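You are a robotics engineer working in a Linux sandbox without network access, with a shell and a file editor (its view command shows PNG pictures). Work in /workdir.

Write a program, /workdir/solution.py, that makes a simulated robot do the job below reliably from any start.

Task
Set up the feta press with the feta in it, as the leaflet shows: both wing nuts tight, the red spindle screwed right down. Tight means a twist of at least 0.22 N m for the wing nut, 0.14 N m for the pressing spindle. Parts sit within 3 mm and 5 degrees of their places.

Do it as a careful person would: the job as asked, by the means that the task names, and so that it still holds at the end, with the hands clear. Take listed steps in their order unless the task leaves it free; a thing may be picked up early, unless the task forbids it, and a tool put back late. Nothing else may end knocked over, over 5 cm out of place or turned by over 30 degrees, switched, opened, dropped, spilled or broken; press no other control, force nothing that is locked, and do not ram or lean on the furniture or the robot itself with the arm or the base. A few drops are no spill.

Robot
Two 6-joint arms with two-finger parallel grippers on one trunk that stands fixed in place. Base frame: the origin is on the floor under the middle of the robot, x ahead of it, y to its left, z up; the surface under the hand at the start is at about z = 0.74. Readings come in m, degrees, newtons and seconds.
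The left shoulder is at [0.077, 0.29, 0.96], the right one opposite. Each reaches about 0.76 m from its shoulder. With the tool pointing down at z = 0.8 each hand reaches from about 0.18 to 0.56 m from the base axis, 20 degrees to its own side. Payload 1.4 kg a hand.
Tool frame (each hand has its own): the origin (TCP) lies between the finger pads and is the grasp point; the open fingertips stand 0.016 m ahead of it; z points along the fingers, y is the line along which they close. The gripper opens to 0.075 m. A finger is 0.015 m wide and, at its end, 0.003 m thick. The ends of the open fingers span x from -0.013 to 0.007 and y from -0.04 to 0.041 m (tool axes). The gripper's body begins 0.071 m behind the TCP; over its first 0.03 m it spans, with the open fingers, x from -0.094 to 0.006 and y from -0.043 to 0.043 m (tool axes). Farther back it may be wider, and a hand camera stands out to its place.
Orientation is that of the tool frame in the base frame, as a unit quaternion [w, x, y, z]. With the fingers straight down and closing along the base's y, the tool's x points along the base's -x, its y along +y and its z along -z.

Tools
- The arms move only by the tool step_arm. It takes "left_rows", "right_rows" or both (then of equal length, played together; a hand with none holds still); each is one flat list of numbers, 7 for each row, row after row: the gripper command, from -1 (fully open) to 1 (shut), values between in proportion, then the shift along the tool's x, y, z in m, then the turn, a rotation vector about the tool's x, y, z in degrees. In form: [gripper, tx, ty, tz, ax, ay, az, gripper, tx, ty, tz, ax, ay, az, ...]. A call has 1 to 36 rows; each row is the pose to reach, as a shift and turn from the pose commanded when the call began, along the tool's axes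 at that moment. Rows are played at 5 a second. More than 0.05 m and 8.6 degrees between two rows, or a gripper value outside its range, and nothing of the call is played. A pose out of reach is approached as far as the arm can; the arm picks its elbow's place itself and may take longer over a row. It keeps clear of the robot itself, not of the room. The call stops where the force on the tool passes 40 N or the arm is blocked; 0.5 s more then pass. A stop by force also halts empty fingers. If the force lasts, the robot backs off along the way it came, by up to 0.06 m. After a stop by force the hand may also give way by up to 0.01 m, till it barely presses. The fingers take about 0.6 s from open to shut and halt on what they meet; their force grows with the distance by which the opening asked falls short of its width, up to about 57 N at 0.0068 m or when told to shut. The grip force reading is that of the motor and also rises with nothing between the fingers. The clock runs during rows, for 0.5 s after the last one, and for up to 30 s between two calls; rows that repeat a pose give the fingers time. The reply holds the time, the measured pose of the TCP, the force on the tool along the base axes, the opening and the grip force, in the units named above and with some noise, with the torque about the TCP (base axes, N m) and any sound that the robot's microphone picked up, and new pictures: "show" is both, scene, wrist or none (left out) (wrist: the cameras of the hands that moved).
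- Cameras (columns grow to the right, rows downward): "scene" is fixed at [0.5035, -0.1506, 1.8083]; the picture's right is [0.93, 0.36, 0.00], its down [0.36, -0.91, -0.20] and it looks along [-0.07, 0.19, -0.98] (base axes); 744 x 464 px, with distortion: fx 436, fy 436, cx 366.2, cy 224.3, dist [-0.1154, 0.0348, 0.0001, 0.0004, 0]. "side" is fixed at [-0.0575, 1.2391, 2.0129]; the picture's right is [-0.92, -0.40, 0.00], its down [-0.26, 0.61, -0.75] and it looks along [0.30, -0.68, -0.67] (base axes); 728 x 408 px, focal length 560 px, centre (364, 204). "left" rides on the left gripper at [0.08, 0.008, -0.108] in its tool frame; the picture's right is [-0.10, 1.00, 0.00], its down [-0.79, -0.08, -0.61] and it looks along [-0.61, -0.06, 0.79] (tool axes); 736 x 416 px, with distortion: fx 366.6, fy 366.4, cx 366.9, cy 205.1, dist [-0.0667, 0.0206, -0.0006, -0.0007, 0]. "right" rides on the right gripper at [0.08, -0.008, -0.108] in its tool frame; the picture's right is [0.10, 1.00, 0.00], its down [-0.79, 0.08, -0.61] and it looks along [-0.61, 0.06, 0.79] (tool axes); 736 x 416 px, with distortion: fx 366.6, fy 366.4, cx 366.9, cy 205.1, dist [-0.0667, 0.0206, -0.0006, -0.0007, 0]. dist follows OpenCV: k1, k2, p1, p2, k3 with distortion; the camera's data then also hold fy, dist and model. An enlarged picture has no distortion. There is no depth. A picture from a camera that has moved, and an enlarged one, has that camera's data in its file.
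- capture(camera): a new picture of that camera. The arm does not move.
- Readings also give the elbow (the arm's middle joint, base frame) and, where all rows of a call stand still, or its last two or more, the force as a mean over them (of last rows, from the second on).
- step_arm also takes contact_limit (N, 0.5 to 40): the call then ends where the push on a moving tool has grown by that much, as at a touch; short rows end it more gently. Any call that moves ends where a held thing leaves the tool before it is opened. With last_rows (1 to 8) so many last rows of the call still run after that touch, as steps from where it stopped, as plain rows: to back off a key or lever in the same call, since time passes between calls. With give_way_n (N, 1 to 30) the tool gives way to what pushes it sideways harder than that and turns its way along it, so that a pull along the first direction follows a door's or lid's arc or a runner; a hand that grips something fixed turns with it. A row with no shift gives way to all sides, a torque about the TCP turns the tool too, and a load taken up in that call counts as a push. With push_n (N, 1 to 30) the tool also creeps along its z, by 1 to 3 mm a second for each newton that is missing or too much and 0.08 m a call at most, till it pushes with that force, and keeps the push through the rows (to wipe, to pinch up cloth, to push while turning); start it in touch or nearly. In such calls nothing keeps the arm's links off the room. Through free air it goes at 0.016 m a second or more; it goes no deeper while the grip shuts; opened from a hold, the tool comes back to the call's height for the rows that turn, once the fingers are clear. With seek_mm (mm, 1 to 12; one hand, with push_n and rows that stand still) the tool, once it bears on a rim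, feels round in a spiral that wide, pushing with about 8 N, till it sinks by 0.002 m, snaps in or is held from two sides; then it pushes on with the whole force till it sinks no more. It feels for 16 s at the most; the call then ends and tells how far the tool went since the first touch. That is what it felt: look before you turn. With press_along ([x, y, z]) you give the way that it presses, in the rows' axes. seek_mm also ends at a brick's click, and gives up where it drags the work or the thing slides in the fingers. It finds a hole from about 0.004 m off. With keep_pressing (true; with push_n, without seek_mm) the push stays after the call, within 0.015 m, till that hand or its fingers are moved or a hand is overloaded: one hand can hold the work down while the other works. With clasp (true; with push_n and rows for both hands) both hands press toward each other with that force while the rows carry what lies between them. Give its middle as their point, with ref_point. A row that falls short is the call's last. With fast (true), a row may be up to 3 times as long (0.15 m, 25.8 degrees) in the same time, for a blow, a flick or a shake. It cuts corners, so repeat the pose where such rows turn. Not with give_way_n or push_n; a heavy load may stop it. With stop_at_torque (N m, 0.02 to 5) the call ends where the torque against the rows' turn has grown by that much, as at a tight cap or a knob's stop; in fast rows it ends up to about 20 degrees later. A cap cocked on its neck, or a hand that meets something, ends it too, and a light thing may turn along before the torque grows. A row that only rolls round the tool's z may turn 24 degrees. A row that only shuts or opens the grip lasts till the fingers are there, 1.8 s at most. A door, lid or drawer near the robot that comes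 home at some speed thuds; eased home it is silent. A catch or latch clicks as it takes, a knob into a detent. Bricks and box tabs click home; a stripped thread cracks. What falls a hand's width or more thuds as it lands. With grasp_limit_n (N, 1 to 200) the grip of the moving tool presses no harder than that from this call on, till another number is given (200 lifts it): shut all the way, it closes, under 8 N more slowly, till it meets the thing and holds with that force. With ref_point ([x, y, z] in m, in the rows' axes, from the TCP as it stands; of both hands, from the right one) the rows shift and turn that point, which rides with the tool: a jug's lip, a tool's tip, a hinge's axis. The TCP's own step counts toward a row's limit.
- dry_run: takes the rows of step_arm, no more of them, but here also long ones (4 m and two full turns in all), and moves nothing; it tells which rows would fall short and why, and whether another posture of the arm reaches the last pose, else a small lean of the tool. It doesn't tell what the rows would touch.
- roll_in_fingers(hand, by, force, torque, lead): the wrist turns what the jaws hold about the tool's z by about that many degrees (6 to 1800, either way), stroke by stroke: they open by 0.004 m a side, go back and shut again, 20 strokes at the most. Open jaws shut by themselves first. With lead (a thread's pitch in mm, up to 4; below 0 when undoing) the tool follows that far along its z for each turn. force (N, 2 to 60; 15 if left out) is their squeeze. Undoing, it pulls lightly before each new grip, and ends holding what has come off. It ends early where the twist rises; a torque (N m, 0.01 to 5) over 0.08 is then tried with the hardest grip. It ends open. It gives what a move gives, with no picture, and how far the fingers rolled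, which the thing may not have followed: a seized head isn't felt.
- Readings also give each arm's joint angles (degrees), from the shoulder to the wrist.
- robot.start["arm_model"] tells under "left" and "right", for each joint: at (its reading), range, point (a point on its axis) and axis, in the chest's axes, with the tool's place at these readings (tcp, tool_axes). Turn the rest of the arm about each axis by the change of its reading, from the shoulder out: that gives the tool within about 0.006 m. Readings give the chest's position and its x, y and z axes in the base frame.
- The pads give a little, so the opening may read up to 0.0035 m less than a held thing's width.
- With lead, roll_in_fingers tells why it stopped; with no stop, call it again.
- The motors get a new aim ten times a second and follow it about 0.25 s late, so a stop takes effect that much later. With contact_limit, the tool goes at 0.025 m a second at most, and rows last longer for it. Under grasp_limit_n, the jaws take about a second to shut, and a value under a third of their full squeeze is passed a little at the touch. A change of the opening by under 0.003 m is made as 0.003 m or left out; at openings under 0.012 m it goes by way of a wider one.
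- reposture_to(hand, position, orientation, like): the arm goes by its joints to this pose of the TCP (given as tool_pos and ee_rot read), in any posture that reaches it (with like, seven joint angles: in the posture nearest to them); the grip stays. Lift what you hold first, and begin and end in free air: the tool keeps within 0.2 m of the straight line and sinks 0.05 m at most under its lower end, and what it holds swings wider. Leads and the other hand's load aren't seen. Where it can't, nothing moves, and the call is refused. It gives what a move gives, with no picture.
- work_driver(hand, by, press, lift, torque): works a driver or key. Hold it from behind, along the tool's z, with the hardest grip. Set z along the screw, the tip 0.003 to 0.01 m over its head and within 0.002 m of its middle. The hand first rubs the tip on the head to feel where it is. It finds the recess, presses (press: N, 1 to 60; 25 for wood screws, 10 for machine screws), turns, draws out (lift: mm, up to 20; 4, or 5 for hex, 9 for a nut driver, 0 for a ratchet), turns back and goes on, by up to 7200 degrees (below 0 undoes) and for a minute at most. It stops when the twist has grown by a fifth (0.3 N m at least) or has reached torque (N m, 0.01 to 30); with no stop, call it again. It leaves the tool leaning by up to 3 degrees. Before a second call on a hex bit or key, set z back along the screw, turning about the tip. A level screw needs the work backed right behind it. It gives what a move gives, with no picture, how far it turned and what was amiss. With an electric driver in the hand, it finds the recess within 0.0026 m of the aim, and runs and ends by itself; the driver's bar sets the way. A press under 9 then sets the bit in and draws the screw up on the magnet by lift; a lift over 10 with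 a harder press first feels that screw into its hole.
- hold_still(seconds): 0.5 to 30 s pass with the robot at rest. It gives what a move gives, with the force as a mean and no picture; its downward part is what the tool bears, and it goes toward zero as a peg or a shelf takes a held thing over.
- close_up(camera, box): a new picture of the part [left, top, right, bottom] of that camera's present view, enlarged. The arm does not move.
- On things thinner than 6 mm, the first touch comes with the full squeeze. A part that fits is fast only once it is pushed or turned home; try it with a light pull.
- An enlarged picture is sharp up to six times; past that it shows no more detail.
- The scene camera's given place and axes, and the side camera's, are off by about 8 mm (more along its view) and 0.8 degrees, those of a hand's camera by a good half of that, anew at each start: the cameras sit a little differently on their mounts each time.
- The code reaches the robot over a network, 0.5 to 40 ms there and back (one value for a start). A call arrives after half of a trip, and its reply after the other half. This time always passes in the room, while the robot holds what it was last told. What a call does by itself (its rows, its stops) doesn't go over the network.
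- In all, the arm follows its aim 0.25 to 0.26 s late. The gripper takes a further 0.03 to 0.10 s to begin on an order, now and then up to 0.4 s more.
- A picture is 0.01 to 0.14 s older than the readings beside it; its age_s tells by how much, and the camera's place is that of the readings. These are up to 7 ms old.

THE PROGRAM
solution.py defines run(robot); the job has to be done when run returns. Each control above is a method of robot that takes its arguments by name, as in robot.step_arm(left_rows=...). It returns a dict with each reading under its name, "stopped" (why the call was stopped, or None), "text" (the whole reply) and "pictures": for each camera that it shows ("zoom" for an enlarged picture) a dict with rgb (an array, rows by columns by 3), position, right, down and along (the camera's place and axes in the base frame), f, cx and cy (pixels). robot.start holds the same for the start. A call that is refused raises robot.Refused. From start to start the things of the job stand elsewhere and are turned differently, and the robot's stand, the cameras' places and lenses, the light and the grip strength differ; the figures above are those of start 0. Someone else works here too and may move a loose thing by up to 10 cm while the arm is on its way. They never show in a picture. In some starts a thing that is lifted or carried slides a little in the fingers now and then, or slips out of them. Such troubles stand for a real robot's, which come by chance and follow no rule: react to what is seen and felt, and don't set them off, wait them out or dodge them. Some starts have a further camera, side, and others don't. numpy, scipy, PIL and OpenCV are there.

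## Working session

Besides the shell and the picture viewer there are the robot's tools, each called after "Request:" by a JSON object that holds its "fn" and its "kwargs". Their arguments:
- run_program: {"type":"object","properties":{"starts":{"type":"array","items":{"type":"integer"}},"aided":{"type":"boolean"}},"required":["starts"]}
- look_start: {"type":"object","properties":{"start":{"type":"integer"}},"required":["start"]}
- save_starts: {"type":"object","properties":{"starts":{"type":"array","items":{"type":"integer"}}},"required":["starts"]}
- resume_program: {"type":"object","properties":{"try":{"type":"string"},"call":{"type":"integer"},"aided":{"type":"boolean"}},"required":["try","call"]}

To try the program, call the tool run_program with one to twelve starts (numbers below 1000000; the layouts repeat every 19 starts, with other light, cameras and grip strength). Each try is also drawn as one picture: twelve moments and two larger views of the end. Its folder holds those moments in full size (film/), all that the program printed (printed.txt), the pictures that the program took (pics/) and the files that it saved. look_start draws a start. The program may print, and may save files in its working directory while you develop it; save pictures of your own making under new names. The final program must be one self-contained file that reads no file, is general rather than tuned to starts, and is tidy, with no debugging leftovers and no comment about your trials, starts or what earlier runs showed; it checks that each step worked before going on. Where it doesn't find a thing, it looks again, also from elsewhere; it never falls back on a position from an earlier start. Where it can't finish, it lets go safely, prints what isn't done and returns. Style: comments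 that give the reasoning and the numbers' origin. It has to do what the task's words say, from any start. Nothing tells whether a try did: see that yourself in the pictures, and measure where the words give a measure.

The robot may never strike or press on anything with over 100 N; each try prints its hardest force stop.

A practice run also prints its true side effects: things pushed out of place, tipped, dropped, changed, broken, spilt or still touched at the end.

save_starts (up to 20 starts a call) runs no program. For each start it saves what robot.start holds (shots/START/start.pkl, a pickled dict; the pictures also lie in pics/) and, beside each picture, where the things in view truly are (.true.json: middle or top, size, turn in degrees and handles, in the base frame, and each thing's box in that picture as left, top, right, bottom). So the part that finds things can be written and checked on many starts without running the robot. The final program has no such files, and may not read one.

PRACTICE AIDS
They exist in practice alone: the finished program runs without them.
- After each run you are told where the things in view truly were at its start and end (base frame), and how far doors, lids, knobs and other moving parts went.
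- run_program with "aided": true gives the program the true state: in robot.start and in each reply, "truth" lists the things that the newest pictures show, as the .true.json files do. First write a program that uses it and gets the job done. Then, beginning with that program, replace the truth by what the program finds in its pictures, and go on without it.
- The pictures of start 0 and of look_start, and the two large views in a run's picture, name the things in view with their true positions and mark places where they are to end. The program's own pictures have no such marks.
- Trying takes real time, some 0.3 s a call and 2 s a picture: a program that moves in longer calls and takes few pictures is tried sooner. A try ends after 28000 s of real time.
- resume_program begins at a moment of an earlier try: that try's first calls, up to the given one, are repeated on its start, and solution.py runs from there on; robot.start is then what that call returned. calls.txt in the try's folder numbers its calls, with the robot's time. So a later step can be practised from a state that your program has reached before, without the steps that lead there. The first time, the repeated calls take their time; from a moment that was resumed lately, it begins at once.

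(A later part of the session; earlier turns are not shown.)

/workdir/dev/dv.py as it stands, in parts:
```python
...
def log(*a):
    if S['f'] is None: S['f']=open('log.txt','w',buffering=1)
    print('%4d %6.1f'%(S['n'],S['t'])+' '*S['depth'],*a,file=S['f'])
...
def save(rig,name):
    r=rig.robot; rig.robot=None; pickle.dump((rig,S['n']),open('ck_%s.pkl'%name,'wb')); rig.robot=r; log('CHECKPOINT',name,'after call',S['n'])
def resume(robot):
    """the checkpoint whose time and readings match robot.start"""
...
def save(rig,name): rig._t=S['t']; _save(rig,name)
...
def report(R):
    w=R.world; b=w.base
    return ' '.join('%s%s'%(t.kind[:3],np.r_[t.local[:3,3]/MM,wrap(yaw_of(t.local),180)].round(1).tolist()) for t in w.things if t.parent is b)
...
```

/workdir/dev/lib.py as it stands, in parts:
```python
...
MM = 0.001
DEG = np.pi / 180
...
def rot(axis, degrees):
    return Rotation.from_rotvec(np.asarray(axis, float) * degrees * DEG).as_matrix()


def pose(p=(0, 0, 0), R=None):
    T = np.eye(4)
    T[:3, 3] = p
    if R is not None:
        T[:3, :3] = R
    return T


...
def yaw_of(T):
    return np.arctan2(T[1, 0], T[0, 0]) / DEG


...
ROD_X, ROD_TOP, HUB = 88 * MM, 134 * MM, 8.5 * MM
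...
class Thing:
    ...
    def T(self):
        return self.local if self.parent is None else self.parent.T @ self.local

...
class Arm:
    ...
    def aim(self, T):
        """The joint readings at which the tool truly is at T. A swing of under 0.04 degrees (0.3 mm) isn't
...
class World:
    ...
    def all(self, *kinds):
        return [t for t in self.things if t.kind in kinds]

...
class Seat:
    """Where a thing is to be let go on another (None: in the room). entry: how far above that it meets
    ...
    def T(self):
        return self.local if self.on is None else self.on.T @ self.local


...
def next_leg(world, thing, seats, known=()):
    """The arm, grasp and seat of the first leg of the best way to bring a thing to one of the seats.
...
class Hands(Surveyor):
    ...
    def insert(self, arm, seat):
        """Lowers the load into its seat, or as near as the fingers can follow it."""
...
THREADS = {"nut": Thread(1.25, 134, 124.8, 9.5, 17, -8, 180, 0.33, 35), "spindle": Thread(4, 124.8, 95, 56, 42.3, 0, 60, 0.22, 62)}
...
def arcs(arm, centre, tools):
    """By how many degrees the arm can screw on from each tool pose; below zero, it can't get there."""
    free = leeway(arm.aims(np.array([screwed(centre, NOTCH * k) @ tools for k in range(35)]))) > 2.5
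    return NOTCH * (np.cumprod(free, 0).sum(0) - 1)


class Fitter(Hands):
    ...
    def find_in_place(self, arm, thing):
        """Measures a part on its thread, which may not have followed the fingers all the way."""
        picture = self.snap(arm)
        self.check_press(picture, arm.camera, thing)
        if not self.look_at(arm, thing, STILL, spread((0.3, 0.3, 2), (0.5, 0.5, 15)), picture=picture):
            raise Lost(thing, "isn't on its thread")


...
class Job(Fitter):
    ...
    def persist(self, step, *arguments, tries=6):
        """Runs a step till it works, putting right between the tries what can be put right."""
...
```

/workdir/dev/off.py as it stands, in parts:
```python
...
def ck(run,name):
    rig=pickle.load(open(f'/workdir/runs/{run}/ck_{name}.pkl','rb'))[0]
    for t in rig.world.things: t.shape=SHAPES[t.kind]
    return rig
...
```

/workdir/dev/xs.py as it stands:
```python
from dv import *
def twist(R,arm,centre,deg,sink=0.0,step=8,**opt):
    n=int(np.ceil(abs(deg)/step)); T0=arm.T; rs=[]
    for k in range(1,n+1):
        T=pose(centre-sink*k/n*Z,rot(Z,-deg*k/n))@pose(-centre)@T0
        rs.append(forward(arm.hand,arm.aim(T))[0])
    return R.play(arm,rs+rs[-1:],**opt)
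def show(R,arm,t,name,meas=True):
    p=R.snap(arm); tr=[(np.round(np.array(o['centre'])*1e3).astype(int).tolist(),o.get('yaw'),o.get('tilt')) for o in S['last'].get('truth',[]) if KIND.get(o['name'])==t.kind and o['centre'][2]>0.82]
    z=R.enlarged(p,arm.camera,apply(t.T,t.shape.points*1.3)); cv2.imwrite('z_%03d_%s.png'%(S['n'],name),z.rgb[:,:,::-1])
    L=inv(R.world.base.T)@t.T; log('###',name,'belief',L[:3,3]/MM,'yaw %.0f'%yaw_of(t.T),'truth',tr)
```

```bash
cd /workdir; cat dev/src/p70*
```

```text
# --------------------------------------------------------------------------------------
# Moving and looking
# --------------------------------------------------------------------------------------
class Trouble(Exception):
    """A step didn't work out as planned; it is worth another try."""


class Lost(Trouble):
    """A thing isn't where it was believed to be."""

    def __init__(self, thing, why="isn't where it was"):
        super().__init__(f"the {thing.kind} {why}")
        self.thing = thing


STRIDE, SWING = 0.04, 7.5 * DEG  # the most for one row: a little under what step_arm allows
# Out of the scene camera's way; with a load, still over the table.
PARKED = {hand: joints(hand, pose((0.1, 0.55 * s, 1.0), rot(Z, 80 * s) @ DOWN)) for hand, s in zip(HANDS, (1, -1))}
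ASIDE = {hand: joints(hand, pose((0.4, 0.42 * s, 0.95), rot(Z, 30 * s) @ DOWN)) for hand, s in zip(HANDS, (1, -1))}
LANDMARKS = ("base", "green board", "tray", "drain", "mould", "feta", "plate", "tube", "bar", "spindle")
# By how much a thing on the table may have moved: hardly, or noticeably.
STILL, NUDGED, PUSHED = spread(0, 0), spread((0.7, 0.7, 0.05), (0.03, 0.03, 0.5)), spread((10, 10, 0.5), (0.5, 0.5, 12))


def rows_apart(A, B):
    d = gap(A, B)
    return max(np.linalg.norm(d[:3]) / STRIDE, np.linalg.norm(d[3:]) / SWING)


class Rig:
    def __init__(self, robot):
        self.robot, self.world = robot, World(robot.start)
        self.arms = list(self.world.arms.values())
        self.lenses = {hand: Picture(robot.start["pictures"][hand]) for hand in HANDS}

    def call(self, control, **arguments):
        reply = getattr(self.robot, control)(**arguments)
        for arm in self.arms:
            if arm.hand + "_tool_pos" in reply:
                arm.note(reply)
        return reply

    def play(self, arm, readings, **options):
        """Leads the tool through poses, given as they should read; tells whether it was stopped. The rows
        count from the reading, not from the last command: what the arm trails by then cancels, and a stop
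        leaves nothing to track."""
        while True:
            rows, last, turn = [], arm.read, np.zeros(3)
            while readings and len(rows) < 36 * 7:
                n = max(int(np.ceil(rows_apart(last, readings[0]) - 0.05)), 1)
                last = nudge(last, gap(last, readings[0]) / n)
                readings = readings[n == 1:]
                step = inv(arm.read) @ last
                short = rotvec(step[:3, :3]) / DEG
                turn = min(short, short - 360 * unit(short), key=lambda v: np.linalg.norm(v - turn))  # on past 180 degrees
                rows += [arm.grip, *step[:3, 3], *turn]
            arm.asked = last
            stopped = self.call("step_arm", **{arm.hand + "_rows": [float(v) for v in rows]}, **options)["stopped"]
            if arm.held and arm.width < max(0.3 * arm.pinch, arm.pinch - 7 * MM):
                raise Lost(arm.held, "has slipped")
            if stopped or not readings:
                return stopped

    def move(self, arm, T, **options):
        """In a straight line to the true pose T."""
        return self.play(arm, [forward(arm.hand, arm.aim(T))[0]] * 2, **options)

    def steer(self, arm, T, within=MM):
        """The same in free air. Friction leaves the tool off at random, by some 0.7 mm sideways and 1 mm in
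        height, so it is tried again while it is off by more than within, or twice that in height."""
        for _ in range(4):
            if self.move(arm, T):
                raise Trouble("the arm was stopped on its way")
            if np.linalg.norm(gap(arm.T, T) * [1, 1, 0.5, 0.04, 0.04, 0.04]) < within:
                break

    def jaws(self, arm, width, **options):
        arm.grip = float(np.clip(1 - 2 * width / OPEN, -1, 1))
        self.play(arm, [arm.read], **options)

    def route(self, arm, goal):
        """Tool readings on the way to the joint readings goal: up, across by the joints, and down again, no
        higher than it takes to keep 15 mm clear. An empty hand also keeps above the rods' height, in case
        something has been moved; a load is carried low, in case it slips."""
        def climb(q, level):
            T = forward(arm.hand, q)[0]
            ups = np.linspace(0, max(level - T[2, 3], 0), 6)[1:]
            return [q] + [joints(arm.hand, shifted(T, up * Z)).clip(np.minimum(LOWEST, q), np.maximum(HIGHEST, q)) for up in ups]

        load = apply(arm.held.local, arm.held.shape.cloud) if arm.held else np.zeros((1, 3))
        far = np.linalg.norm(forward(arm.hand, goal)[0][:3, 3] - arm.read[:3, 3]) > 0.08
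        relief, bent, best = Relief(self.world), arm.bent(goal), None
        for level, draw_in in itertools.product(np.arange(0.91 if far and not arm.held else 0.79, 1.12, 0.03), (0, 25)):
            rise, fall = climb(arm.q, level), climb(goal, level)[::-1]
            halfway = ((rise[-1] + fall[0]) / 2 + draw_in * np.array([0, -1, 0.5, 0, 0, 0])).clip(LOWEST, HIGHEST)
            corners = rise + [halfway] + fall
            path = [q for a, b in zip(corners, corners[1:]) for q in np.linspace(a, b, int(np.abs(b - a).max() / 2.5) + 2)[1:]]
            chains = [forward(arm.hand, q + bent) for q in path]
            tools = np.array([shifted(chain[0], arm.errors[12:15]) for chain in chains])
            wrists = np.array([chain[1][3:5] for chain in chains]) - 45 * MM * Z
            lack = np.max([relief.gripper_lack(tools, arm.width, level=2), relief.lack(wrists, 2),
                           relief.lack(load @ tools[:, :3, :3].transpose(0, 2, 1) + tools[:, None, :3, 3], 2)], 0)
            lengths = np.linalg.norm(np.diff(tools[:, :3, 3], axis=0), axis=1)
            sideways = np.linalg.norm(np.diff(tools[:, :2], axis=0) * [0.1, 0.1, 0.1, 1], axis=(1, 2))
            risk = float(np.maximum(lack[1:] + 6 * MM, 0) @ sideways)
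            cost = lengths.sum() + 1e4 * risk
            if best is None or cost < best[0]:
                best = cost, path, (rise[-1], fall[0])
            if not risk:
                break
        _, path, corners = best
        readings, last = [], arm.read
        poses = [forward(arm.hand, q)[0] for q in path]
        for q, T, following in zip(path, poses, poses[1:] + [None]):
            at_corner = any(np.allclose(q, corner) for corner in corners) and rows_apart(last, T) > 0.05
            if following is None or at_corner or rows_apart(last, following) > 1:
                readings += [T] * (1 + at_corner)  # the arm trails, and would cut the corner
                last = T
        return readings + [last]

    def fly(self, arm, goal):
        if self.play(arm, self.route(arm, goal.clip(LOWEST, HIGHEST))):
            raise Trouble("the arm was stopped on its way")

    def park(self, arm):
        goal = (ASIDE if arm.held else PARKED)[arm.hand]
        if np.abs(arm.q - goal).max() > 10:
            self.fly(arm, goal)

    def travel(self, arm, goal):
        """One arm works at a time."""
        self.park(self.arms[arm is self.arms[0]])
        self.fly(arm, goal)

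    def measure(self, thing, picture, camera, *slacks, mover=None):
        """Fits the thing in the picture. True: seen and taken in. False: not there. None: out of sight.
        slacks: by how much it, or the mover that it rides on, may have moved, likeliest first; a later one
        has to fit clearly better."""
        world, mover, best = self.world, mover or thing, None
        blockers, lever = world.blockers(thing, camera), about(thing.T[:3, 3] - mover.T[:3, 3])
        for k, slack in enumerate(slacks or [STILL]):
            cov = 2 * (world.doubt(thing, camera) + lever @ slack @ lever.T)  # wide, since the filter tends to be too sure
            fit = Fit(picture, camera.T, thing.shape, thing.T, cov, blockers)
            if not fit.in_view:
                return None
            merit = fit.support + 0.4 * fit.tint - (0.05 + 3 / len(fit.sight.edge)) * k  # few edges are easily fitted by chance
            if convincing(thing.kind, fit, 0.08 * (k > 0)) and (best is None or merit > best[0]):
                best = merit, fit, slack
        if best is None:
            return False
        world.loosen(mover, best[2])
        world.accept(thing, camera, best[1])
        return True

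    def snap(self, arm):
        return Picture(self.call("capture", camera=arm.hand)["pictures"][arm.hand])

    def enlarged(self, picture, camera, points, most=4):
        """A close-up of the part of the picture that shows these points."""
        u = picture.project(apply(inv(camera.T), points))
        low, high = u.min(0) - 25, u.max(0) + 25
        size = picture.size * np.clip(((high - low) / picture.size).max(), 1 / most, 1)
        corner = np.clip((low + high - size) / 2, 0, picture.size - size)
        box = [int(v) for v in np.r_[corner, corner + size]]
        return Picture(self.call("close_up", camera=camera.kind, box=box)["pictures"]["zoom"])

    def share(self, thing, picture, camera):
        """How much of a thing's edges the picture should show."""
        return Sight(picture, camera.T, thing.shape, thing.T, self.world.blockers(thing, camera)).share

    def get_bearings(self, arm, picture, skip=None):
        """Measures whatever large things the picture shows and the filter isn't sure of, largest first."""
        for thing in sorted(self.world.all(*LANDMARKS), key=lambda t: LANDMARKS.index(t.kind)):
            unsure = np.trace(self.world.doubt(thing, arm.camera)[:3, :3]) > (1.5 * MM) ** 2
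            if unsure and thing not in (skip, arm.held) and np.linalg.norm(thing.T[:3, 3] - arm.T[:3, 3]) < 0.4:
                if self.share(thing, picture, arm.camera) > 0.45:
                    self.measure(thing, picture, arm.camera)

    def witnesses(self, picture, camera, skip=None):
        """The base and what is on it, each with how well the picture should show it, best first."""
        base = self.world.base
        members = [t for t in self.world.things if base in (t, t.parent) and t is not skip and t.kind not in ("nut", "feta")]
        worth = [self.share(t, picture, camera) * np.sqrt(t.shape.radius / base.shape.radius) * (0.5 if t.kind == "tray" else 1) for t in members]
        return sorted(zip(worth, members), key=lambda pair: -pair[0])

    def check_press(self, picture, camera, skip=None):
        """Measures the base and what is on it. Whatever is seen first tells whether it has moved."""
        base, witnesses = self.world.base, self.witnesses(picture, camera, skip)
        for k, (worth, thing) in enumerate(witnesses[:2]):
            if worth > 0.1 and self.measure(thing, picture, camera, NUDGED, PUSHED, mover=base):
                for worth, other in witnesses[k + 1:]:
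                    if worth > 0.07:
                        self.measure(other, picture, camera)
                return
        if witnesses[0][0] > 0.2:
            raise Lost(base)

    def lookout(self, arm, T):
        """A tool pose at the height of T and near it, from which the camera sees the press past the load."""
        now, relief, best = arm.T, Relief(self.world), (-np.inf, T)
        for aside in np.vstack([0 * Z, ring(0.06, 0, n=8), ring(0.12, 0, n=8)]):
            arm.T = shifted(T, aside)  # for a moment, to see what would hide what
            lack = max(relief.gripper_lack(arm.T[None], arm.width, level=2)[0], relief.lack(apply(arm.held.T, arm.held.shape.cloud), 2))
            if leeway(arm.aims(arm.T)) > 0 and lack < 0:
                worth = min(self.witnesses(self.lenses[arm.hand], arm.camera)[0][0], 0.35) - np.linalg.norm(aside)
                best = max(best, (worth, arm.T), key=lambda pair: pair[0])
        arm.T = now
        return best[1]

    def viewpoint(self, arm, point, distance, roll=0):
        """Joint readings from which the hand's camera sees the point beyond its fingertips, from as nearly
        above as may be, with the wrist about at the given roll."""
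        mount = arm.camera.local
        seen = apply(mount, distance * unit(np.array([0, -0.2, 1])))
        turns = [rot(Z, yaw) @ DOWN @ rot(Y, lean) for yaw in range(0, 360, 15) for lean in range(-45, 46, 15)]
        tools = np.array([pose(point - R @ seen, R) for R in turns])
        q, slant = arm.aims(tools), np.arccos(unit((tools @ mount)[:, :3, 3] - point)[:, 2]) / DEG
        cost = np.abs(q[:, 4]) / 60 + np.abs(q[:, 5] - roll) / 30 + (slant / 50) ** 2 + np.maximum(8 - leeway(q), 0)
        cost += 500 * np.maximum(Relief(self.world).gripper_lack(tools, arm.width, level=2) + 30 * MM, 0)
        return q[cost.argmin()]


# --------------------------------------------------------------------------------------
# Surveying the table
# --------------------------------------------------------------------------------------
LYING = spread((15, 15, 0.15), (0.08, 0.08, 5))  # a thing as first found


class Surveyor(Rig):
    def calibrate(self, arm):
        """The fingers tell how the camera is mounted; the base, seen from two sides, how the arm errs."""
        world, base = self.world, self.world.base
        fingers = Thing(world, "jaws", np.eye(4), spread(0.15, 0.2), arm)
        for roll in (-35, 35):
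            self.travel(arm, self.viewpoint(arm, apply(base.T, 30 * MM * Z), 0.32, roll))
            picture = self.snap(arm)
            fingers.shape = jaws_shape(arm.width)
            fit = Fit(picture, arm.camera.T, fingers.shape, fingers.T, world.doubt(fingers, arm.camera), [(RAIL, arm.T, MM)])
            if fit.support > 0.4:
                world.accept(fingers, arm.camera, fit)
            if not self.measure(base, picture, arm.camera):
                raise Lost(base)
            self.get_bearings(arm, picture)

    def overview(self):
        """The table as the scene camera sees it with both arms aside: whole, and three times enlarged."""
        for arm in self.arms:
            self.park(arm)
        whole = Picture(self.call("capture", camera="scene")["pictures"]["scene"])
        x0, x1, y0, y1 = WORKPLACE
        grid = np.array(list(itertools.product(np.linspace(x0, x1, 12), np.linspace(y0, y1, 24), [TABLE + 0.02])))
        u = whole.project(apply(inv(self.world.scene.T), grid))
        size = whole.size // 3
        low, high = np.clip([u.min(0), u.max(0) - size], 0, whole.size - size)
        shots = []
        for corner in itertools.product(*[np.linspace(a, b, int((b - a) / (0.92 * s)) + 2).astype(int) for a, b, s in zip(low, high, size)]):
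            if ((u > corner) & (u < corner + size)).all(1).any():
                shots.append(self.call("close_up", camera="scene", box=[int(v) for v in (*corner, *(corner + size))])["pictures"]["zoom"])
        return whole, mosaic(shots)

    def discover(self, thing, picture, camera, area=None, rests=None):
        """Puts a thing, with whatever rides on it, at the most convincing fit of its kind in the picture."""
        world, kind, before = self.world, thing.kind, (thing.T, list(self.world.things))
        group = [thing] + [t for t in world.things if t.parent is thing]
        world.things = others = [t for t in world.things if t not in group]
        for fit in scan(world, picture, camera, kind, area or (max(WORKPLACE[0], world.edge - 0.02), *WORKPLACE[1:]), rests):
            if convincing(kind, fit) or group[1:]:
                T, doubt = world.settle(kind, level(fit.T, kind))
                if group[1:] and T[:3, 0] @ before[0][:3, 0] < 0:  # the base looks the same from both ends
                    T = T @ pose(R=rot(Z, 180))
                world.reset(thing, T, LYING + doubt)
                world.things = others + group
                if self.measure(thing, picture, camera, STILL, spread(2, 6)):
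                    return True
        world.reset(thing, before[0], LYING)
        world.things = before[1]
        return False

    def search(self, thing, near):
        """Looks for a thing with the hands' cameras: near the point first, then all over the workplace."""
        places = np.array(list(itertools.product((0.3, 0.5), np.arange(-0.35, 0.6, 0.225), [TABLE]))) + max(self.world.edge - 0.2, 0) * X
        for point in [np.r_[near[:2], TABLE], *sorted(places, key=lambda p: np.linalg.norm(p - near))]:
            arm = self.world.arms["left" if point[1] > 0 else "right"]
            if not arm.held:
                self.travel(arm, self.viewpoint(arm, point, 0.36))
                picture = self.snap(arm)
                self.get_bearings(arm, picture)
                if self.discover(thing, picture, arm.camera, (point[0] - 0.16, point[0] + 0.16, point[1] - 0.16, point[1] + 0.16)):
                    return True
        return False

    def find_again(self, thing):
        """Finds a lost thing. What has moved it may have moved others as well."""
        world, near = self.world, thing.T[:3, 3]
        _, picture = self.overview()
        if thing is not world.base and thing in world.things:
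            world.things.remove(thing)
        for other in world.all(*PINCHES):
            if other.parent is None and other is not thing and self.measure(other, picture, world.scene, STILL, PUSHED) is False:
                self.discover(other, picture, world.scene)
        if not (self.discover(thing, picture, world.scene) or self.search(thing, near)):
            raise Lost(thing, "isn't to be found")

    def fixture(self, kind, T):
        """Notes a peg, cradle or holder, which the part on it hides as yet."""
        self.world.add(kind, T, spread(0.5, 0.5))

    def survey(self):
        """Finds everything that the scene camera shows. Returns all parts, found or not."""
        world = self.world
        whole, picture = self.overview()
        world.things, sought = [], []

        def find(kind, area=None, where=picture):
            sought.append(Thing(world, kind, pose((0.4, 0, TABLE)), LYING))
            return sought[-1] if self.discover(sought[-1], where, world.scene, area) else None

        world.base = find("base")
        if world.base is None:
            raise Trouble("the base isn't to be seen")
        x, y = world.base.T[:2, 3]
        world.edge = find_edge(whole, world.scene.T, x - 0.12) or x - 0.2
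        find("leaflet", (x + 0.15, x + 0.45, y - 0.3, y + 0.3), whole)
        find("green board", (x - 0.15, x + 0.12, y - 0.5, y + 0.5))
        # The white board hardly stands out from the table, but the tubes on its pegs tell where it is:
        # these are 100 mm apart and 95 mm from its middle, on the side away from the base.
        board = Thing(world, "white board", np.eye(4), LYING)
        fits = [fit for fit in scan(world, picture, world.scene, "tube", WORKPLACE, height=TABLE + BOARD) if convincing("tube", fit)]
        for a, b in itertools.combinations([fit.T[:3, 3] for fit in fits], 2):
            if abs(np.linalg.norm(a - b) - 0.1) < 8 * MM:
                out = unit(np.cross(a - b, Z)) * np.sign(np.cross(a - b, Z) @ (a - world.base.T[:3, 3]))
                board.local = pose(np.r_[((a + b) / 2 - 0.095 * out)[:2], TABLE], np.c_[out, np.cross(Z, out), Z])
                world.reset(board, board.local, spread((3, 3, 0.15), (0.08, 0.08, 1.5)))
                world.things.append(board)
                self.measure(board, picture, world.scene)
                break
        else:
            find("white board", (x - 0.15, x + 0.12, y - 0.5, y + 0.5))
        for kind in ("bar", "drain", "mould", "plate", "tube", "tube", "spindle", "tray", "feta", "nut", "nut"):
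            find(kind)
        for part in world.all("tube", "bar"):
            self.fixture("peg" if part.kind == "tube" else "cradle", part.T)
        for spindle in world.all("spindle"):
            x, y = apply(spindle.T, 20 * MM * Z)[:2]
            if not find("holder", (x - 0.07, x + 0.07, y - 0.07, y + 0.07)) and spindle.T[2, 2] > 0.9:
                self.fixture("holder", pose((x, y, TABLE + BOARD)))
        return [thing for thing in sought if thing.kind in PINCHES]
```

```bash
cd /workdir; cat dev/src/p80* dev/src/p85* dev/src/p90*
```

```text
# --------------------------------------------------------------------------------------
# Taking and putting
# --------------------------------------------------------------------------------------
def in_fingers(arm, thing, mm, degrees):
    """A covariance of nudges of a thing, given about the TCP and along the tool's axes."""
    A = about(thing.T[:3, 3] - arm.T[:3, 3]) @ turned(arm.T[:3, :3])
    return A @ spread(mm, degrees) @ A.T


def misfit(thing, seat):
    """How far a thing lies from its seat: sideways, upward, and in degrees."""
    d = gap(seat.T, thing.T)
    turn = angle_between(seat.T[:3, 2], thing.T[:3, 2]) if thing.kind == "tube" else np.linalg.norm(d[3:]) / DEG
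    return np.linalg.norm(d[:2]), d[2], turn


class Hands(Surveyor):
    def look_at(self, arm, thing, *slacks, picture=None):
        """Measures the thing with the arm's camera, enlarged if it is small in the picture."""
        picture = picture or self.snap(arm)
        self.get_bearings(arm, picture, thing)
        seen = self.measure(thing, picture, arm.camera, *slacks)
        points = apply(thing.T, thing.shape.points)
        if seen is not None and (np.ptp(picture.project(apply(inv(arm.camera.T), points)), axis=0) < 0.45 * picture.size).all():
            seen = self.measure(thing, self.enlarged(picture, arm.camera, points), arm.camera, *([] if seen else slacks))
        return seen

    def inspect(self, thing):
        """A close look, from the hand on its side."""
        arm = self.world.arms["left" if thing.T[1, 3] > 0 else "right"]
        self.travel(arm, self.viewpoint(arm, apply(thing.T, thing.shape.middle), 0.24))
        if not self.look_at(arm, thing, spread(2, 2), PUSHED + spread(4, 5)):
            raise Lost(thing)

    def approach(self, arm, thing, grasp, width):
        """Brings the open fingers round the thing, looking again as they get near."""
        def tool(back):
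            return moved(thing.T @ grasp, back=back)

        def room(by):
            return way_in(Relief(self.world, [thing]), tool(0)[None], opened(width, by))[0]

        def look():
            picture = self.snap(arm)
            if thing.parent is self.world.base:
                self.check_press(picture, arm.camera, thing)
            on_thread = thing.parent is self.world.base and thing.kind in ("nut", "spindle")
            if not self.look_at(arm, thing, *([STILL, spread((0.3, 0.3, 2), (0.5, 0.5, 15))] if on_thread else [NUDGED, PUSHED + spread(0, 4)]), picture=picture):
                raise Lost(thing)
            if room(NARROW) > 3 * MM or leeway(arm.aim(tool(0))) < -2:
                raise Trouble(f"the {thing.kind} lies otherwise than planned")

        arm.grip = -1.0
        self.travel(arm, arm.aim(moved(tool(BACK_OFF), up=35 * MM)))
        look()
        arm.grip = 1 - 2 * float(opened(width, NARROW if room(WIDE) > 0 else WIDE)) / OPEN
        self.steer(arm, tool(25 * MM), 1.5 * MM)
        look()
        self.steer(arm, tool(20 * MM))
        if self.move(arm, tool(0), contact_limit=5) and np.linalg.norm(gap(arm.T, tool(0))[:3]) > 2.5 * MM:
            self.move(arm, tool(BACK_OFF))
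            raise Trouble(f"the fingers met something on their way to the {thing.kind}")
        self.steer(arm, tool(0))

    def grip(self, arm, thing, width, force):
        """The pads give, so the opening may read 3.5 mm less than the width."""
        self.jaws(arm, 0, grasp_limit_n=force)
        if not max(width - 5 * MM, 0.4 * MM) < arm.width < width + 3 * MM:
            self.let_go(arm, width)
            raise Trouble(f"the fingers missed the {thing.kind}")

    def take(self, arm, thing, grasp, width):
        self.approach(arm, thing, grasp, width)
        self.grip(arm, thing, width, SQUEEZE.get(thing.kind, 30))
        # The pads have centred the thing and set it square between them.
        off = gap(np.eye(4), inv(arm.T) @ thing.T @ grasp) * [1, 0, 1, 0, 1, 0]
        self.world.reset(thing, arm.T @ nudge(np.eye(4), off) @ inv(grasp), in_fingers(arm, thing, (0.8, 0.5, 0.8), (1, 1.5, 1)), arm)
        arm.held, arm.pinch = thing, arm.width
        self.move(arm, moved(arm.T, up=LIFT))
        self.check_hold(arm)

    def check_hold(self, arm, picture=None):
        """Measures how the load sits in the fingers, where it may have slid or turned."""
        thing = arm.held
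        firm, slid = in_fingers(arm, thing, 0.3, 0.4), in_fingers(arm, thing, (4, 1, 4), (8 if thing.kind == "nut" else 3, 12, 3))
        if not self.look_at(arm, thing, firm, slid, picture=picture):
            raise Lost(thing, "isn't in the fingers as it was")

    def let_go(self, arm, width):
        """Opens the jaws no wider than needed, and backs off."""
        arm.held = None
        self.jaws(arm, float(opened(width, NARROW)))
        self.move(arm, moved(arm.T, back=BACK_OFF))

    def lower(self, arm, by, limit):
        """Straight down by so much, or to a touch; tells whether it touched."""
        return self.move(arm, moved(arm.T, up=-by), contact_limit=limit)

    def hover(self, arm, seat):
        """Carries the load to just above where it enters its seat. Till the press has been seen, the load stays above its rods."""
        thing = arm.held

        def tool(up):
            return moved(seat.T @ inv(thing.local), up=up)

        clear = max(seat.entry + 35 * MM, TABLE + ROD_TOP + HOVER - seat.T[2, 3]) if seat.on else 35 * MM
        self.travel(arm, arm.aim(self.lookout(arm, tool(clear)) if seat.on else tool(clear)))
        self.check_aim(arm, seat)
        if leeway(arm.aim(tool(0))) < -2:
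            raise Trouble(f"the place of the {thing.kind} is out of reach")
        if np.linalg.norm(gap(arm.T, tool(clear))[:2]) > 8 * MM:
            self.travel(arm, arm.aim(tool(clear)))
        self.steer(arm, tool(seat.entry + HOVER))
        self.check_aim(arm, seat)

    def check_aim(self, arm, seat):
        picture = self.snap(arm)
        if seat.on:
            self.check_press(picture, arm.camera)
        self.check_hold(arm, picture)

    def insert(self, arm, seat):
        """Lowers the load into its seat, or as near as the fingers can follow it."""
        thing = arm.held
        soft = thing.kind == "feta"

        def tool(up):
            return moved(seat.T @ inv(thing.local), up=up)

        def short():
            return misfit(thing, seat)[1] - fall

        fall = np.clip(way_in(Relief(self.world), tool(0)[None], opened(arm.pinch, NARROW))[0], 0, seat.fall)
        beyond = 0 if fall else 1.5 * MM
        for _ in range(5):
            self.steer(arm, tool(seat.entry + 3 * MM), (0.5 if seat.on else 2) * MM)
            self.lower(arm, short() + beyond, 3 if soft else 4)
            if not soft and short() > 2.5 * MM and abs(short() + fall - seat.entry) < 4 * MM:  # on the rim: feel for the way in
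                self.play(arm, [arm.read] * 2, push_n=4, seek_mm=4, press_along=[float(v) for v in -arm.read[2, :3]])
            if not soft and short() > 2.5 * MM:
                self.lower(arm, short() + beyond, 8)
            if short() < 2.5 * MM:
                break
            if seat.on and short() + fall < seat.entry - 6 * MM:  # it found the way in, but jammed: next time straight from there
                self.world.loosen(self.world.base, spread((1.5, 1.5, 0), (0, 0, 0.3)))
                self.world.tie(thing, seat.on, seat.T, spread((0.6, 0.6, 1000), 90))
            self.move(arm, moved(arm.T, up=seat.entry + HOVER - misfit(thing, seat)[1]))
            self.check_aim(arm, seat)
        else:
            raise Trouble(f"the {thing.kind} doesn't go down into its place")
        # Its guides leave it some play; the plays of the parts on each other would add up to too much.
        for _ in range(3 if seat.on is self.world.base and thing.kind in ("tray", "drain") else 0):
            self.check_aim(arm, seat)
            if misfit(thing, seat)[0] < 0.6 * seat.within:
                break
            self.move(arm, moved(arm.T, up=3 * MM))
            self.steer(arm, tool(fall + 2 * MM), 0.5 * MM)
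            self.lower(arm, short() + beyond, 4)

    def release(self, arm, seat):
        """Lets go, and looks where the load has come to rest."""
        world, thing = self.world, arm.held
        ends = shifted(seat.ends if seat.on is None else seat.T, gap(seat.T, thing.T)[:3] * [1, 1, 0] * (seat.on is None))
        if seat.on:
            world.reset(thing, ends, spread((1, 1, 0.5), (0.4, 0.4, 1)), world.base)
        else:
            world.attach(thing, None, spread((1.5, 1.5, 1), (1, 1, 3)))
            thing.local = ends
        self.let_go(arm, arm.pinch)
        picture = self.snap(arm)
        if seat.on:
            self.check_press(picture, arm.camera, thing)
        if self.look_at(arm, thing, STILL, spread(6, 6), picture=picture) is False:
            raise Lost(thing, "isn't where it was put")

    def fetch(self, thing, seats):
        """Brings a thing above one of the seats, with new grips on the way if need be. Returns the arm and that seat."""
        known = []
        for _ in range(10):
            leg = next_leg(self.world, thing, seats, known)
            if leg is None and not isinstance(thing.parent, Arm):
                self.inspect(thing)
                leg = next_leg(self.world, thing, seats)
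            if leg is None:
                raise Trouble(f"there is no way to bring the {thing.kind} to its place")
            arm, grasp, width, seat = leg
            known = [] if seat in seats or arm.held else [seat]
            if not arm.held:
                self.take(arm, thing, grasp, width)
                continue
            self.hover(arm, seat)
            if seat in seats:
                return arm, seat
            self.insert(arm, seat)
            self.release(arm, seat)
        raise Trouble(f"no grip on the {thing.kind} would do")

    def shed(self, arm):
        """Sets down whatever is in the fingers on a free place, feeling for the table."""
        thing = arm.held
        if arm.width > max(0.3 * arm.pinch, MM):
            arm.pinch = 0.0
            seats = free_seats(self.world, Relief(self.world), thing.kind, [arm.T[:3, 3]], 100)
            costs = [strain(arm, (seat.T @ inv(thing.local))[None], 60 * MM)[0] for seat in seats]
            if np.isfinite(costs).any():
                self.travel(arm, arm.aim(moved(seats[np.argmin(costs)].T @ inv(thing.local), up=60 * MM)))
            self.lower(arm, arm.T[2, 3] - TABLE, 4)
        self.world.attach(thing, None, STILL)
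        self.let_go(arm, OPEN)


# --------------------------------------------------------------------------------------
# Screwing
# --------------------------------------------------------------------------------------
class Thread:
    """In mm: pitch; the height on the base at which the part meets its thread, and at which it is down;
    the height and width of the pinch on it. first, period: the turns (degrees) of the fingers round it
    at which they fit. torque: where to stop (N m). slant: the most that the tool may lean as it is set on."""

    def __init__(self, pitch, mouth, home, pinch, width, first, period, torque, slant):
        self.pitch, self.mouth, self.home, self.width = np.array([pitch, mouth, home, width]) * MM
        self.torque, self.slant = torque, slant
        # The wrist lies 44 mm beside the fingers. Leaning towards the camera brings it over the thread, which saves reach.
        turns = [rot(Z, yaw) @ DOWN @ rot(Y, -lean) for yaw in range(first, first + 360, period) for lean in (0, 8, 16)]
        self.grasps = np.array([pose(pinch * MM * Z - 11 * MM * R[:, 2], R) for R in turns])


# The torques are half as much again as asked for, and short of the 0.55 N m that turn the whole press.
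# A nut's hub creeps in the pads till a wing bears on a finger, 16 degrees on; half of that is given ahead.
THREADS = {"nut": Thread(1.25, 134, 124.8, 9.5, 17, -8, 180, 0.33, 35), "spindle": Thread(4, 124.8, 95, 56, 42.3, 0, 60, 0.22, 62)}
CLEAR_OF_WINGS = 0.06  # the opening for turning back round a nut (42 mm) or the knob (47 mm)
NOTCH = 6  # degrees a row; the torque stop acts 0.25 s late, by when this adds 0.1 N m


def screwed(centre, degrees, sink=0.0):
    """A clockwise turn, as seen from above, about the vertical through centre."""
    return pose(centre - sink * Z, rot(Z, -degrees)) @ pose(-centre)


def arcs(arm, centre, tools):
    """By how many degrees the arm can screw on from each tool pose; below zero, it can't get there."""
    free = leeway(arm.aims(np.array([screwed(centre, NOTCH * k) @ tools for k in range(35)]))) > 2.5
    return NOTCH * (np.cumprod(free, 0).sum(0) - 1)


class Fitter(Hands):
    def turn(self, arm, centre, T, angles, pitch=0.0, **options):
        """Leads the tool through T, screwed on by each of the angles."""
        readings = [forward(arm.hand, arm.aim(screwed(centre, a, pitch * a / 360) @ T))[0] for a in angles]
        return self.play(arm, readings + readings[-1:], **options)

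    def stroke(self, arm, thing, side, **options):
        """Screws the held part on as far as the arm goes, and lets go of it. Tells whether it has met the torque."""
        world, thread = self.world, THREADS[thing.kind]
        centre = apply(world.base.T, np.array([side * ROD_X, 0, thread.mouth]))
        angles = np.arange(NOTCH, arcs(arm, centre, arm.T[None])[0] + 1, NOTCH)
        stopped = self.turn(arm, centre, arm.T, angles, thread.pitch, **options) if len(angles) else None
        on_base = inv(world.base.T) @ thing.T
        world.reset(thing, world.base.T @ pose((side * ROD_X, 0, on_base[2, 3]), rot(Z, yaw_of(on_base))), spread((0.2, 0.2, 1), (0.3, 0.3, 4)), world.base)
        world.loosen(world.base, NUDGED)
        arm.held = None
        self.jaws(arm, CLEAR_OF_WINGS)
        return "torque" in (stopped or "")

    def start_thread(self, thing, side):
        """Sets the part on its thread and gives it a first turn under a light push."""
        thread = THREADS[thing.kind]

        def suits(arm, seat, grasps):
            arc = np.zeros(len(grasps))
            upright = -grasps[:, 2, 2] > np.cos(thread.slant * DEG)
            arc[upright] = arcs(arm, seat.T[:3, 3], seat.T @ grasps[upright])
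            return np.where(arc >= 70, (np.maximum(180 - arc, 0) / 90) ** 2, np.inf)

        seats = [Seat(self.world.base, pose((side * ROD_X, 0, thread.mouth), rot(Z, yaw)), suits=suits) for yaw in range(0, 360, 15)]
        arm, seat = self.fetch(thing, seats)
        for aside in np.vstack([0 * Z, 0 * Z, ring(2 * MM, 0, n=4)]):
            self.steer(arm, shifted(seat.T @ inv(thing.local), aside + 3 * MM * Z), 0.5 * MM)
            self.lower(arm, 14 * MM, 4)
            if misfit(thing, seat)[1] < -1.3 * MM:  # the thread's tapered start takes it in by 2.5 mm
                break
            self.move(arm, moved(arm.T, up=HOVER))
            self.check_aim(arm, seat)
        else:
            raise Trouble(f"the {thing.kind} doesn't find its thread")
        self.world.tie(thing, self.world.base, seat.T, spread((1, 1, 1000), 90))
        self.stroke(arm, thing, side, push_n=3)
        self.move(arm, moved(arm.T, back=BACK_OFF))

    def next_grip(self, thing, busy):
        """The arm and grasp that allow the longest stroke; the busy arm and an upright tool are preferred."""
        thread = THREADS[thing.kind]
        tools = thing.T @ thread.grasps
        clear = Relief(self.world, [thing]).gripper_lack(tools, CLEAR_OF_WINGS) < MARGINS[0]
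        arc = np.array([arcs(arm, thing.T[:3, 3], tools) for arm in self.arms]) * clear
        worth = np.minimum(arc, 190) - 500 * (1 + thread.grasps[:, 2, 2]) + 60 * np.array([[arm is busy] for arm in self.arms])
        arm, k = np.unravel_index(np.where(arc >= 2 * NOTCH, worth, -np.inf).argmax(), arc.shape)
        if arc[arm, k] < 2 * NOTCH:
            raise Trouble(f"the {thing.kind} is out of reach for turning")
        return self.arms[arm], thread.grasps[k]

    def screw_down(self, thing, side):
        """Turns the part stroke by stroke, till it has met the torque in two strokes running."""
        thread, busy, stops = THREADS[thing.kind], None, 0
        for _ in range(int((thread.mouth - thread.home) / thread.pitch * 3) + 8):
            arm, grasp = self.next_grip(thing, busy)
            if arm is busy:
                T = thing.T @ grasp
                back = wrap(yaw_of(T[:, 1:]) - yaw_of(arm.T[:, 1:]) - 100) + 100
                self.turn(arm, thing.T[:3, 3], T, np.linspace(back, 0, int(abs(back) / 7) + 2))
                self.find_in_place(arm, thing)
                self.steer(arm, thing.T @ grasp)
            else:
                if busy:
                    self.move(busy, moved(busy.T, back=BACK_OFF))
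                self.approach(arm, thing, grasp, CLEAR_OF_WINGS - WIDE)
            busy = arm
            self.grip(arm, thing, thread.width, 60)
            self.world.attach(thing, arm, STILL)
            stops = stops + 1 if self.stroke(arm, thing, side, stop_at_torque=thread.torque) else 0
            if stops == 2:
                break
        self.move(arm, moved(arm.T, back=BACK_OFF))
        self.find_in_place(arm, thing)
        high = thing.local[2, 3] - thread.home
        if stops < 2 or high > 2.5 * MM:
            raise Trouble(f"the {thing.kind} is {high / MM:.0f} mm from down and {'stuck' if stops else 'not tight'}")

    def find_in_place(self, arm, thing):
        """Measures a part on its thread, which may not have followed the fingers all the way."""
        picture = self.snap(arm)
        self.check_press(picture, arm.camera, thing)
        if not self.look_at(arm, thing, STILL, spread((0.3, 0.3, 2), (0.5, 0.5, 15)), picture=picture):
            raise Lost(thing, "isn't on its thread")


# --------------------------------------------------------------------------------------
# The job
# --------------------------------------------------------------------------------------
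# In the leaflet's order. For each kind, in mm: what guides it, its height on that, how far above that
# its guides begin, from how high it may be let go, and how far off the base's middle it may end.
STACK = {"tray": ("base", 25, 5.7, 2, 2.3), "drain": ("base", 28, 14.6, 5, 1.5), "mould": ("drain", 6, 21.5, 2, 2.6),
         "feta": ("mould", 0, 55, 32, 4), "plate": ("mould", 40.3, 14.7, 2, 3), "tube": ("base", 25, 109, 10, 3), "bar": ("base", 111, 23, 3, 3)}


class Job(Fitter):
    def seats_for(self, thing, side=0):
        """side: which rod, for a tube."""
        guide, *sizes = STACK[thing.kind]
        height, entry, fall, within = np.array(sizes) * MM
        return [Seat(self.world.all(guide)[0], pose((side * ROD_X, 0, height), rot(Z, yaw)), entry, fall, within)
                for yaw in range(0, 360, 30 if side else 180)]

    def recover(self, trouble):
        if isinstance(trouble, Lost):
            for arm in self.arms:
                if arm.held is trouble.thing:
                    self.shed(arm)
            self.find_again(trouble.thing)

    def persist(self, step, *arguments, tries=6):
        """Runs a step till it works, putting right between the tries what can be put right."""
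        trouble = None
        for _ in range(tries):
            try:
                if trouble:
                    self.recover(trouble)
                return step(*arguments)
            except Trouble as error:
                trouble = error
        raise trouble

    def stack(self, thing, side=0):
        if thing not in self.world.things:
            self.find_again(thing)
        arm, seat = self.fetch(thing, self.seats_for(thing, side))
        self.insert(arm, seat)
        self.release(arm, seat)
        aside, above, turn = misfit(thing, seat)
        if aside > seat.within or above > 2.5 * MM or turn > 4:
            raise Trouble(f"the {thing.kind} sits {aside / MM:.1f} mm aside, {above / MM:.1f} mm high and {turn:.1f} degrees askew")
```

```bash
cd /workdir; ls runs/026_start8 runs/026_start8/film; ls start0/pics; tail -5 runs/026_start8/log.txt | cut -c1-250; cat dev/lg; cat dev/ed.py dev/mk.sh dev/off.py dev/mont.py
```

```text
runs/026_start8:
calls.txt
ck_nut-1.pkl
ck_nut1.pkl
ck_started-1.pkl
ck_started1.pkl
film
film.png
log.txt
moves.pkl
ov
pics
printed.txt
solution.py

runs/026_start8/film:
00_419s.png
01_467s.png
02_492s.png
03_548s.png
04_612s.png
05_645s.png
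06_718s.png
07_757s.png
08_840s.png
09_938s.png
10_993s.png
11_1051s.png
000_left.json
000_left.png
000_right.json
000_right.png
000_scene.json
000_scene.png
000_side.json
000_side.png
 660 1050.2    see tray left f366 True [0.72 0.33 n190] d [-0.   0.1  0.1  0.  -0.   0.1] sd [0.2 0.1 0.3 0.2 0.2 0.1]
 660 1050.2    see drain left f366 False [0.47 0.64 n117] d [ 0.  0. -0. -0.  0. -0.] sd [0.2 0.2 0.4 0.3 0.2 0.1]
 660 1050.2    see nut left f366 True [0.69 0.68 n226] [0.69 0.68 n226] d [ 0.  -0.1  0.2  0.   0.   8.8] sd [0.2 0.1 0.6 0.3 0.3 0.5]
 661 1050.2    see nut left f1084 True [0.66 0.64 n227] d [-0.1 -0.  -0.1 -0.  -0.   0.3] sd [0.2 0.1 0.5 0.3 0.3 0.3]
 661 1050.2 CHECKPOINT nut-1 after call 661
#!/bin/bash
# lg run from to  : compact view of a log by call number
grep -v "joints allow a turn about the tool's z of: \[[-0-9., ]*\]$" /workdir/runs/$1/log.txt | awk -v a=${2:-0} -v b=${3:-99999} '($1+0>=a && $1+0<=b) || $1 !~ /^[0-9]+$/' | sed -e 's/  */ /g' -e 's/\[ /[/g' -e 's/ \]/]/g' -e 's/ sd \[.*//' | cut -c1-${4:-210}
def sub(f,a,b,c=1):
    import glob
    f=glob.glob('/workdir/dev/src/'+f+'*')[0]
    s=open(f).read(); assert a in s,(f,a); open(f,'w').write(s.replace(a,b,c))
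def swap(f,a,b,new):
    """replaces from the start of a up to the start of b (None: the end)"""
    import glob
    f=glob.glob('/workdir/dev/src/'+f+'*')[0]
    s=open(f).read(); i=s.index(a); j=len(s) if b is None else s.index(b,i+1); open(f,'w').write(s[:i]+new+s[j:])
#!/bin/bash
# concatenates the pieces into dev/lib.py
cd /workdir/dev && cat src/p*.py > lib.tmp && mv lib.tmp lib.py
"""offline helpers"""
from lib import *
import lib,pickle,json,glob,sys
from PIL import Image
np.set_printoptions(suppress=True,linewidth=220,precision=2)
def mm(d): return np.r_[d[:3]/MM,d[3:]/DEG]
def pics(run): return sorted(glob.glob(f'/workdir/runs/{run}/pics/*.png'))
def pic(f):
    d=json.load(open(f[:-4]+'.json')); d['rgb']=np.array(Image.open(f).convert('RGB')); return Picture(d)
def ck(run,name):
    rig=pickle.load(open(f'/workdir/runs/{run}/ck_{name}.pkl','rb'))[0]
    for t in rig.world.things: t.shape=SHAPES[t.kind]
    return rig
def draw(p,sights,box=None,k=3):
    im=cv2.resize(p.rgb[:,:,::-1],None,fx=k,fy=k,interpolation=cv2.INTER_CUBIC)
    for s in sights:
        for u in s.pixels: cv2.circle(im,(int((u[0]+.5)*k*16-8),int((u[1]+.5)*k*16-8)),20,(255,0,255),-1,cv2.LINE_AA,4)
    return im if box is None else im[box[1]*k:box[3]*k,box[0]*k:box[2]*k]
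import sys, cv2, numpy as np
# usage: mont.py out cols scale files...
out,cols,sc=sys.argv[1],int(sys.argv[2]),float(sys.argv[3])
ims=[cv2.imread(f) for f in sys.argv[4:]]
H=max(i.shape[0] for i in ims);W=max(i.shape[1] for i in ims)
cells=[]
for f,i in zip(sys.argv[4:],ims):
    c=np.zeros((H,W,3),np.uint8);c[:i.shape[0],:i.shape[1]]=i
    c=cv2.resize(c,None,fx=sc,fy=sc,interpolation=cv2.INTER_AREA if sc<1 else cv2.INTER_CUBIC)
    cv2.putText(c,f.split('/')[-1][:-4],(4,14),0,0.45,(0,0,255),1);cells.append(c)
while len(cells)%cols: cells.append(cells[0]*0)
cv2.imwrite(out,np.vstack([np.hstack(cells[k:k+cols]) for k in range(0,len(cells),cols)]))
```

View /workdir/start0/pics/000_side.png

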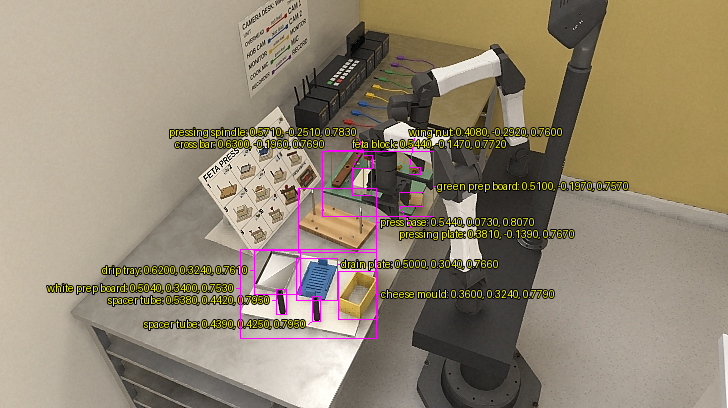

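```bash
cd /workdir; cat > solution.py <<'EOF'
import sys; sys.path.insert(0,'/workdir/dev')
from xs import *
def run(robot):
    R,name=resume(robot); w=R.world; base=w.base
    try:
        sp=w.all('spindle')[0]
        R.persist(R.start_thread,sp,0,tries=3); save(R,'spstart')
        arm=min(R.arms,key=lambda a:np.linalg.norm(a.T[:3,3]-sp.T[:3,3]))
        R.find_in_place(arm,sp); show(R,arm,sp,'started')
    except Exception as e:
        log(repr(e) if isinstance(e,Trouble) else traceback.format_exc()[-900:]); print(repr(e))
    print(report(R))
EOF
cd dev; cat > /tmp/t.py <<'EOF'
from off import *
import time
R=ck('026_start8','nut-1'); w=R.world; thing=w.all('spindle')[0]; side=0
thread=THREADS['spindle']
print(w.base.T[:3,3]/MM,yaw_of(w.base.T)); print(thing.T)
def suits(arm, seat, grasps):
    arc = np.zeros(len(grasps))
    upright = -grasps[:, 2, 2] > np.cos(thread.slant * DEG)
    arc[upright] = arcs(arm, seat.T[:3, 3], seat.T @ grasps[upright])
    return np.where(arc >= 70, (np.maximum(180 - arc, 0) / 90) ** 2, np.inf)
seats = [Seat(w.base, pose((side * ROD_X, 0, thread.mouth), rot(Z, yaw)), suits=suits) for yaw in range(0, 360, 15)]
t=time.time(); r=next_leg(w,thing,seats); print(time.time()-t)
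arm,g,width,seat=r
print(arm.hand,g,width,seat in seats,seat.T)
print('take',thing.T@g, arm.aim(thing.T@g)); print('put',seat.T@g,arm.aim(seat.T@g),arcs(arm,seat.T[:3,3],(seat.T@g)[None]))
EOF
PYTHONPATH=. python3 /tmp/t.py
```

```text
Traceback (most recent call last):
  File "/tmp/t.py", line 1, in <module>
    from off import *
  File "/workdir/dev/off.py", line 2, in <module>
    from lib import *
  File "/workdir/dev/lib.py", line 5, in <module>
    import cv2
ModuleNotFoundError: No module named 'cv2'
```

Request:
{"fn": "resume_program", "kwargs": {"try": "026_start8", "call": 661, "aided": true}}

```text
start 8: the program ran to its end; ended at 1140 s after 63 calls; force stops 0; side effects: none; picture: runs/027_start8/film.png
truly, at the start (base frame, m): press base middle [0.385, 0.229, 0.807], turned -154.0 degrees; drip tray middle [0.508, 0.477, 0.761], turned -90.0 degrees; drain plate middle [0.386, 0.478, 0.766], turned -90.0 degrees; cheese mould middle [0.27, 0.422, 0.779], turned -105.0 degrees; feta block middle [0.45, 0.04, 0.772], turned 146.0 degrees; pressing plate middle [0.329, 0.044, 0.767], turned 105.0 degrees; cross bar middle [0.551, -0.053, 0.769], turned -92.0 degrees; spacer tube middle [0.347, 0.608, 0.795], turned -90.0 degrees; spacer tube middle [0.447, 0.608, 0.795], turned -90.0 degrees; wing nut middle [0.371, -0.045, 0.76], turned 23.0 degrees; wing nut middle [0.334, -0.145, 0.76], turned -159.0 degrees; pressing spindle middle [0.482, -0.148, 0.773], turned 96.0 degrees; red lead middle [0.556, -0.31, 0.743]; blue lead middle [0.556, -0.46, 0.743]; white prep board middle [0.397, 0.513, 0.753], turned -90.0 degrees; green prep board middle [0.431, -0.049, 0.757], turned -92.0 degrees
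truly, at the end (base frame, m): press base middle [0.386, 0.23, 0.807], turned -154.0 degrees; drip tray middle [0.387, 0.229, 0.773], turned -154.0 degrees; drain plate middle [0.386, 0.229, 0.782], turned 26.0 degrees; cheese mould middle [0.387, 0.229, 0.801], turned -154.0 degrees; pressing plate middle [0.387, 0.229, 0.829], turned 26.0 degrees; cross bar middle [0.385, 0.229, 0.857], turned 26.0 degrees; spacer tube middle [0.464, 0.268, 0.807], turned -8.0 degrees; spacer tube middle [0.307, 0.192, 0.807], turned 19.0 degrees; wing nut middle [0.465, 0.268, 0.875], turned 78.0 degrees; wing nut middle [0.306, 0.192, 0.875], turned -163.0 degrees; pressing spindle middle [0.385, 0.229, 0.89], turned 3.0 degrees; white prep board middle [0.397, 0.513, 0.753], turned -90.0 degrees; feta press leaflet middle [0.726, 0.214, 0.873], turned -93.0 degrees; green prep board middle [0.431, -0.049, 0.757], turned -92.0 degrees
bar[-0.8, 0.1, 110.5, 0.4] dra[0.1, -0.2, 27.9, -0.0] mou[0.2, -1.0, 34.5, 0.1] pla[0.6, -0.8, 72.9, 0.1] tub[-87.3, 0.2, 23.4, 89.7] tub[87.2, 0.4, 24.4, 60.0] spi[-0.1, 0.1, 119.0, -24.6] tra[0.8, -0.7, 23.9, 0.0] fet[-0.2, 1.2, 34.2, 0.4] nut[88.0, -0.1, 123.4, 51.9] nut[-88.0, -0.1, 124.0, -9.4]
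```

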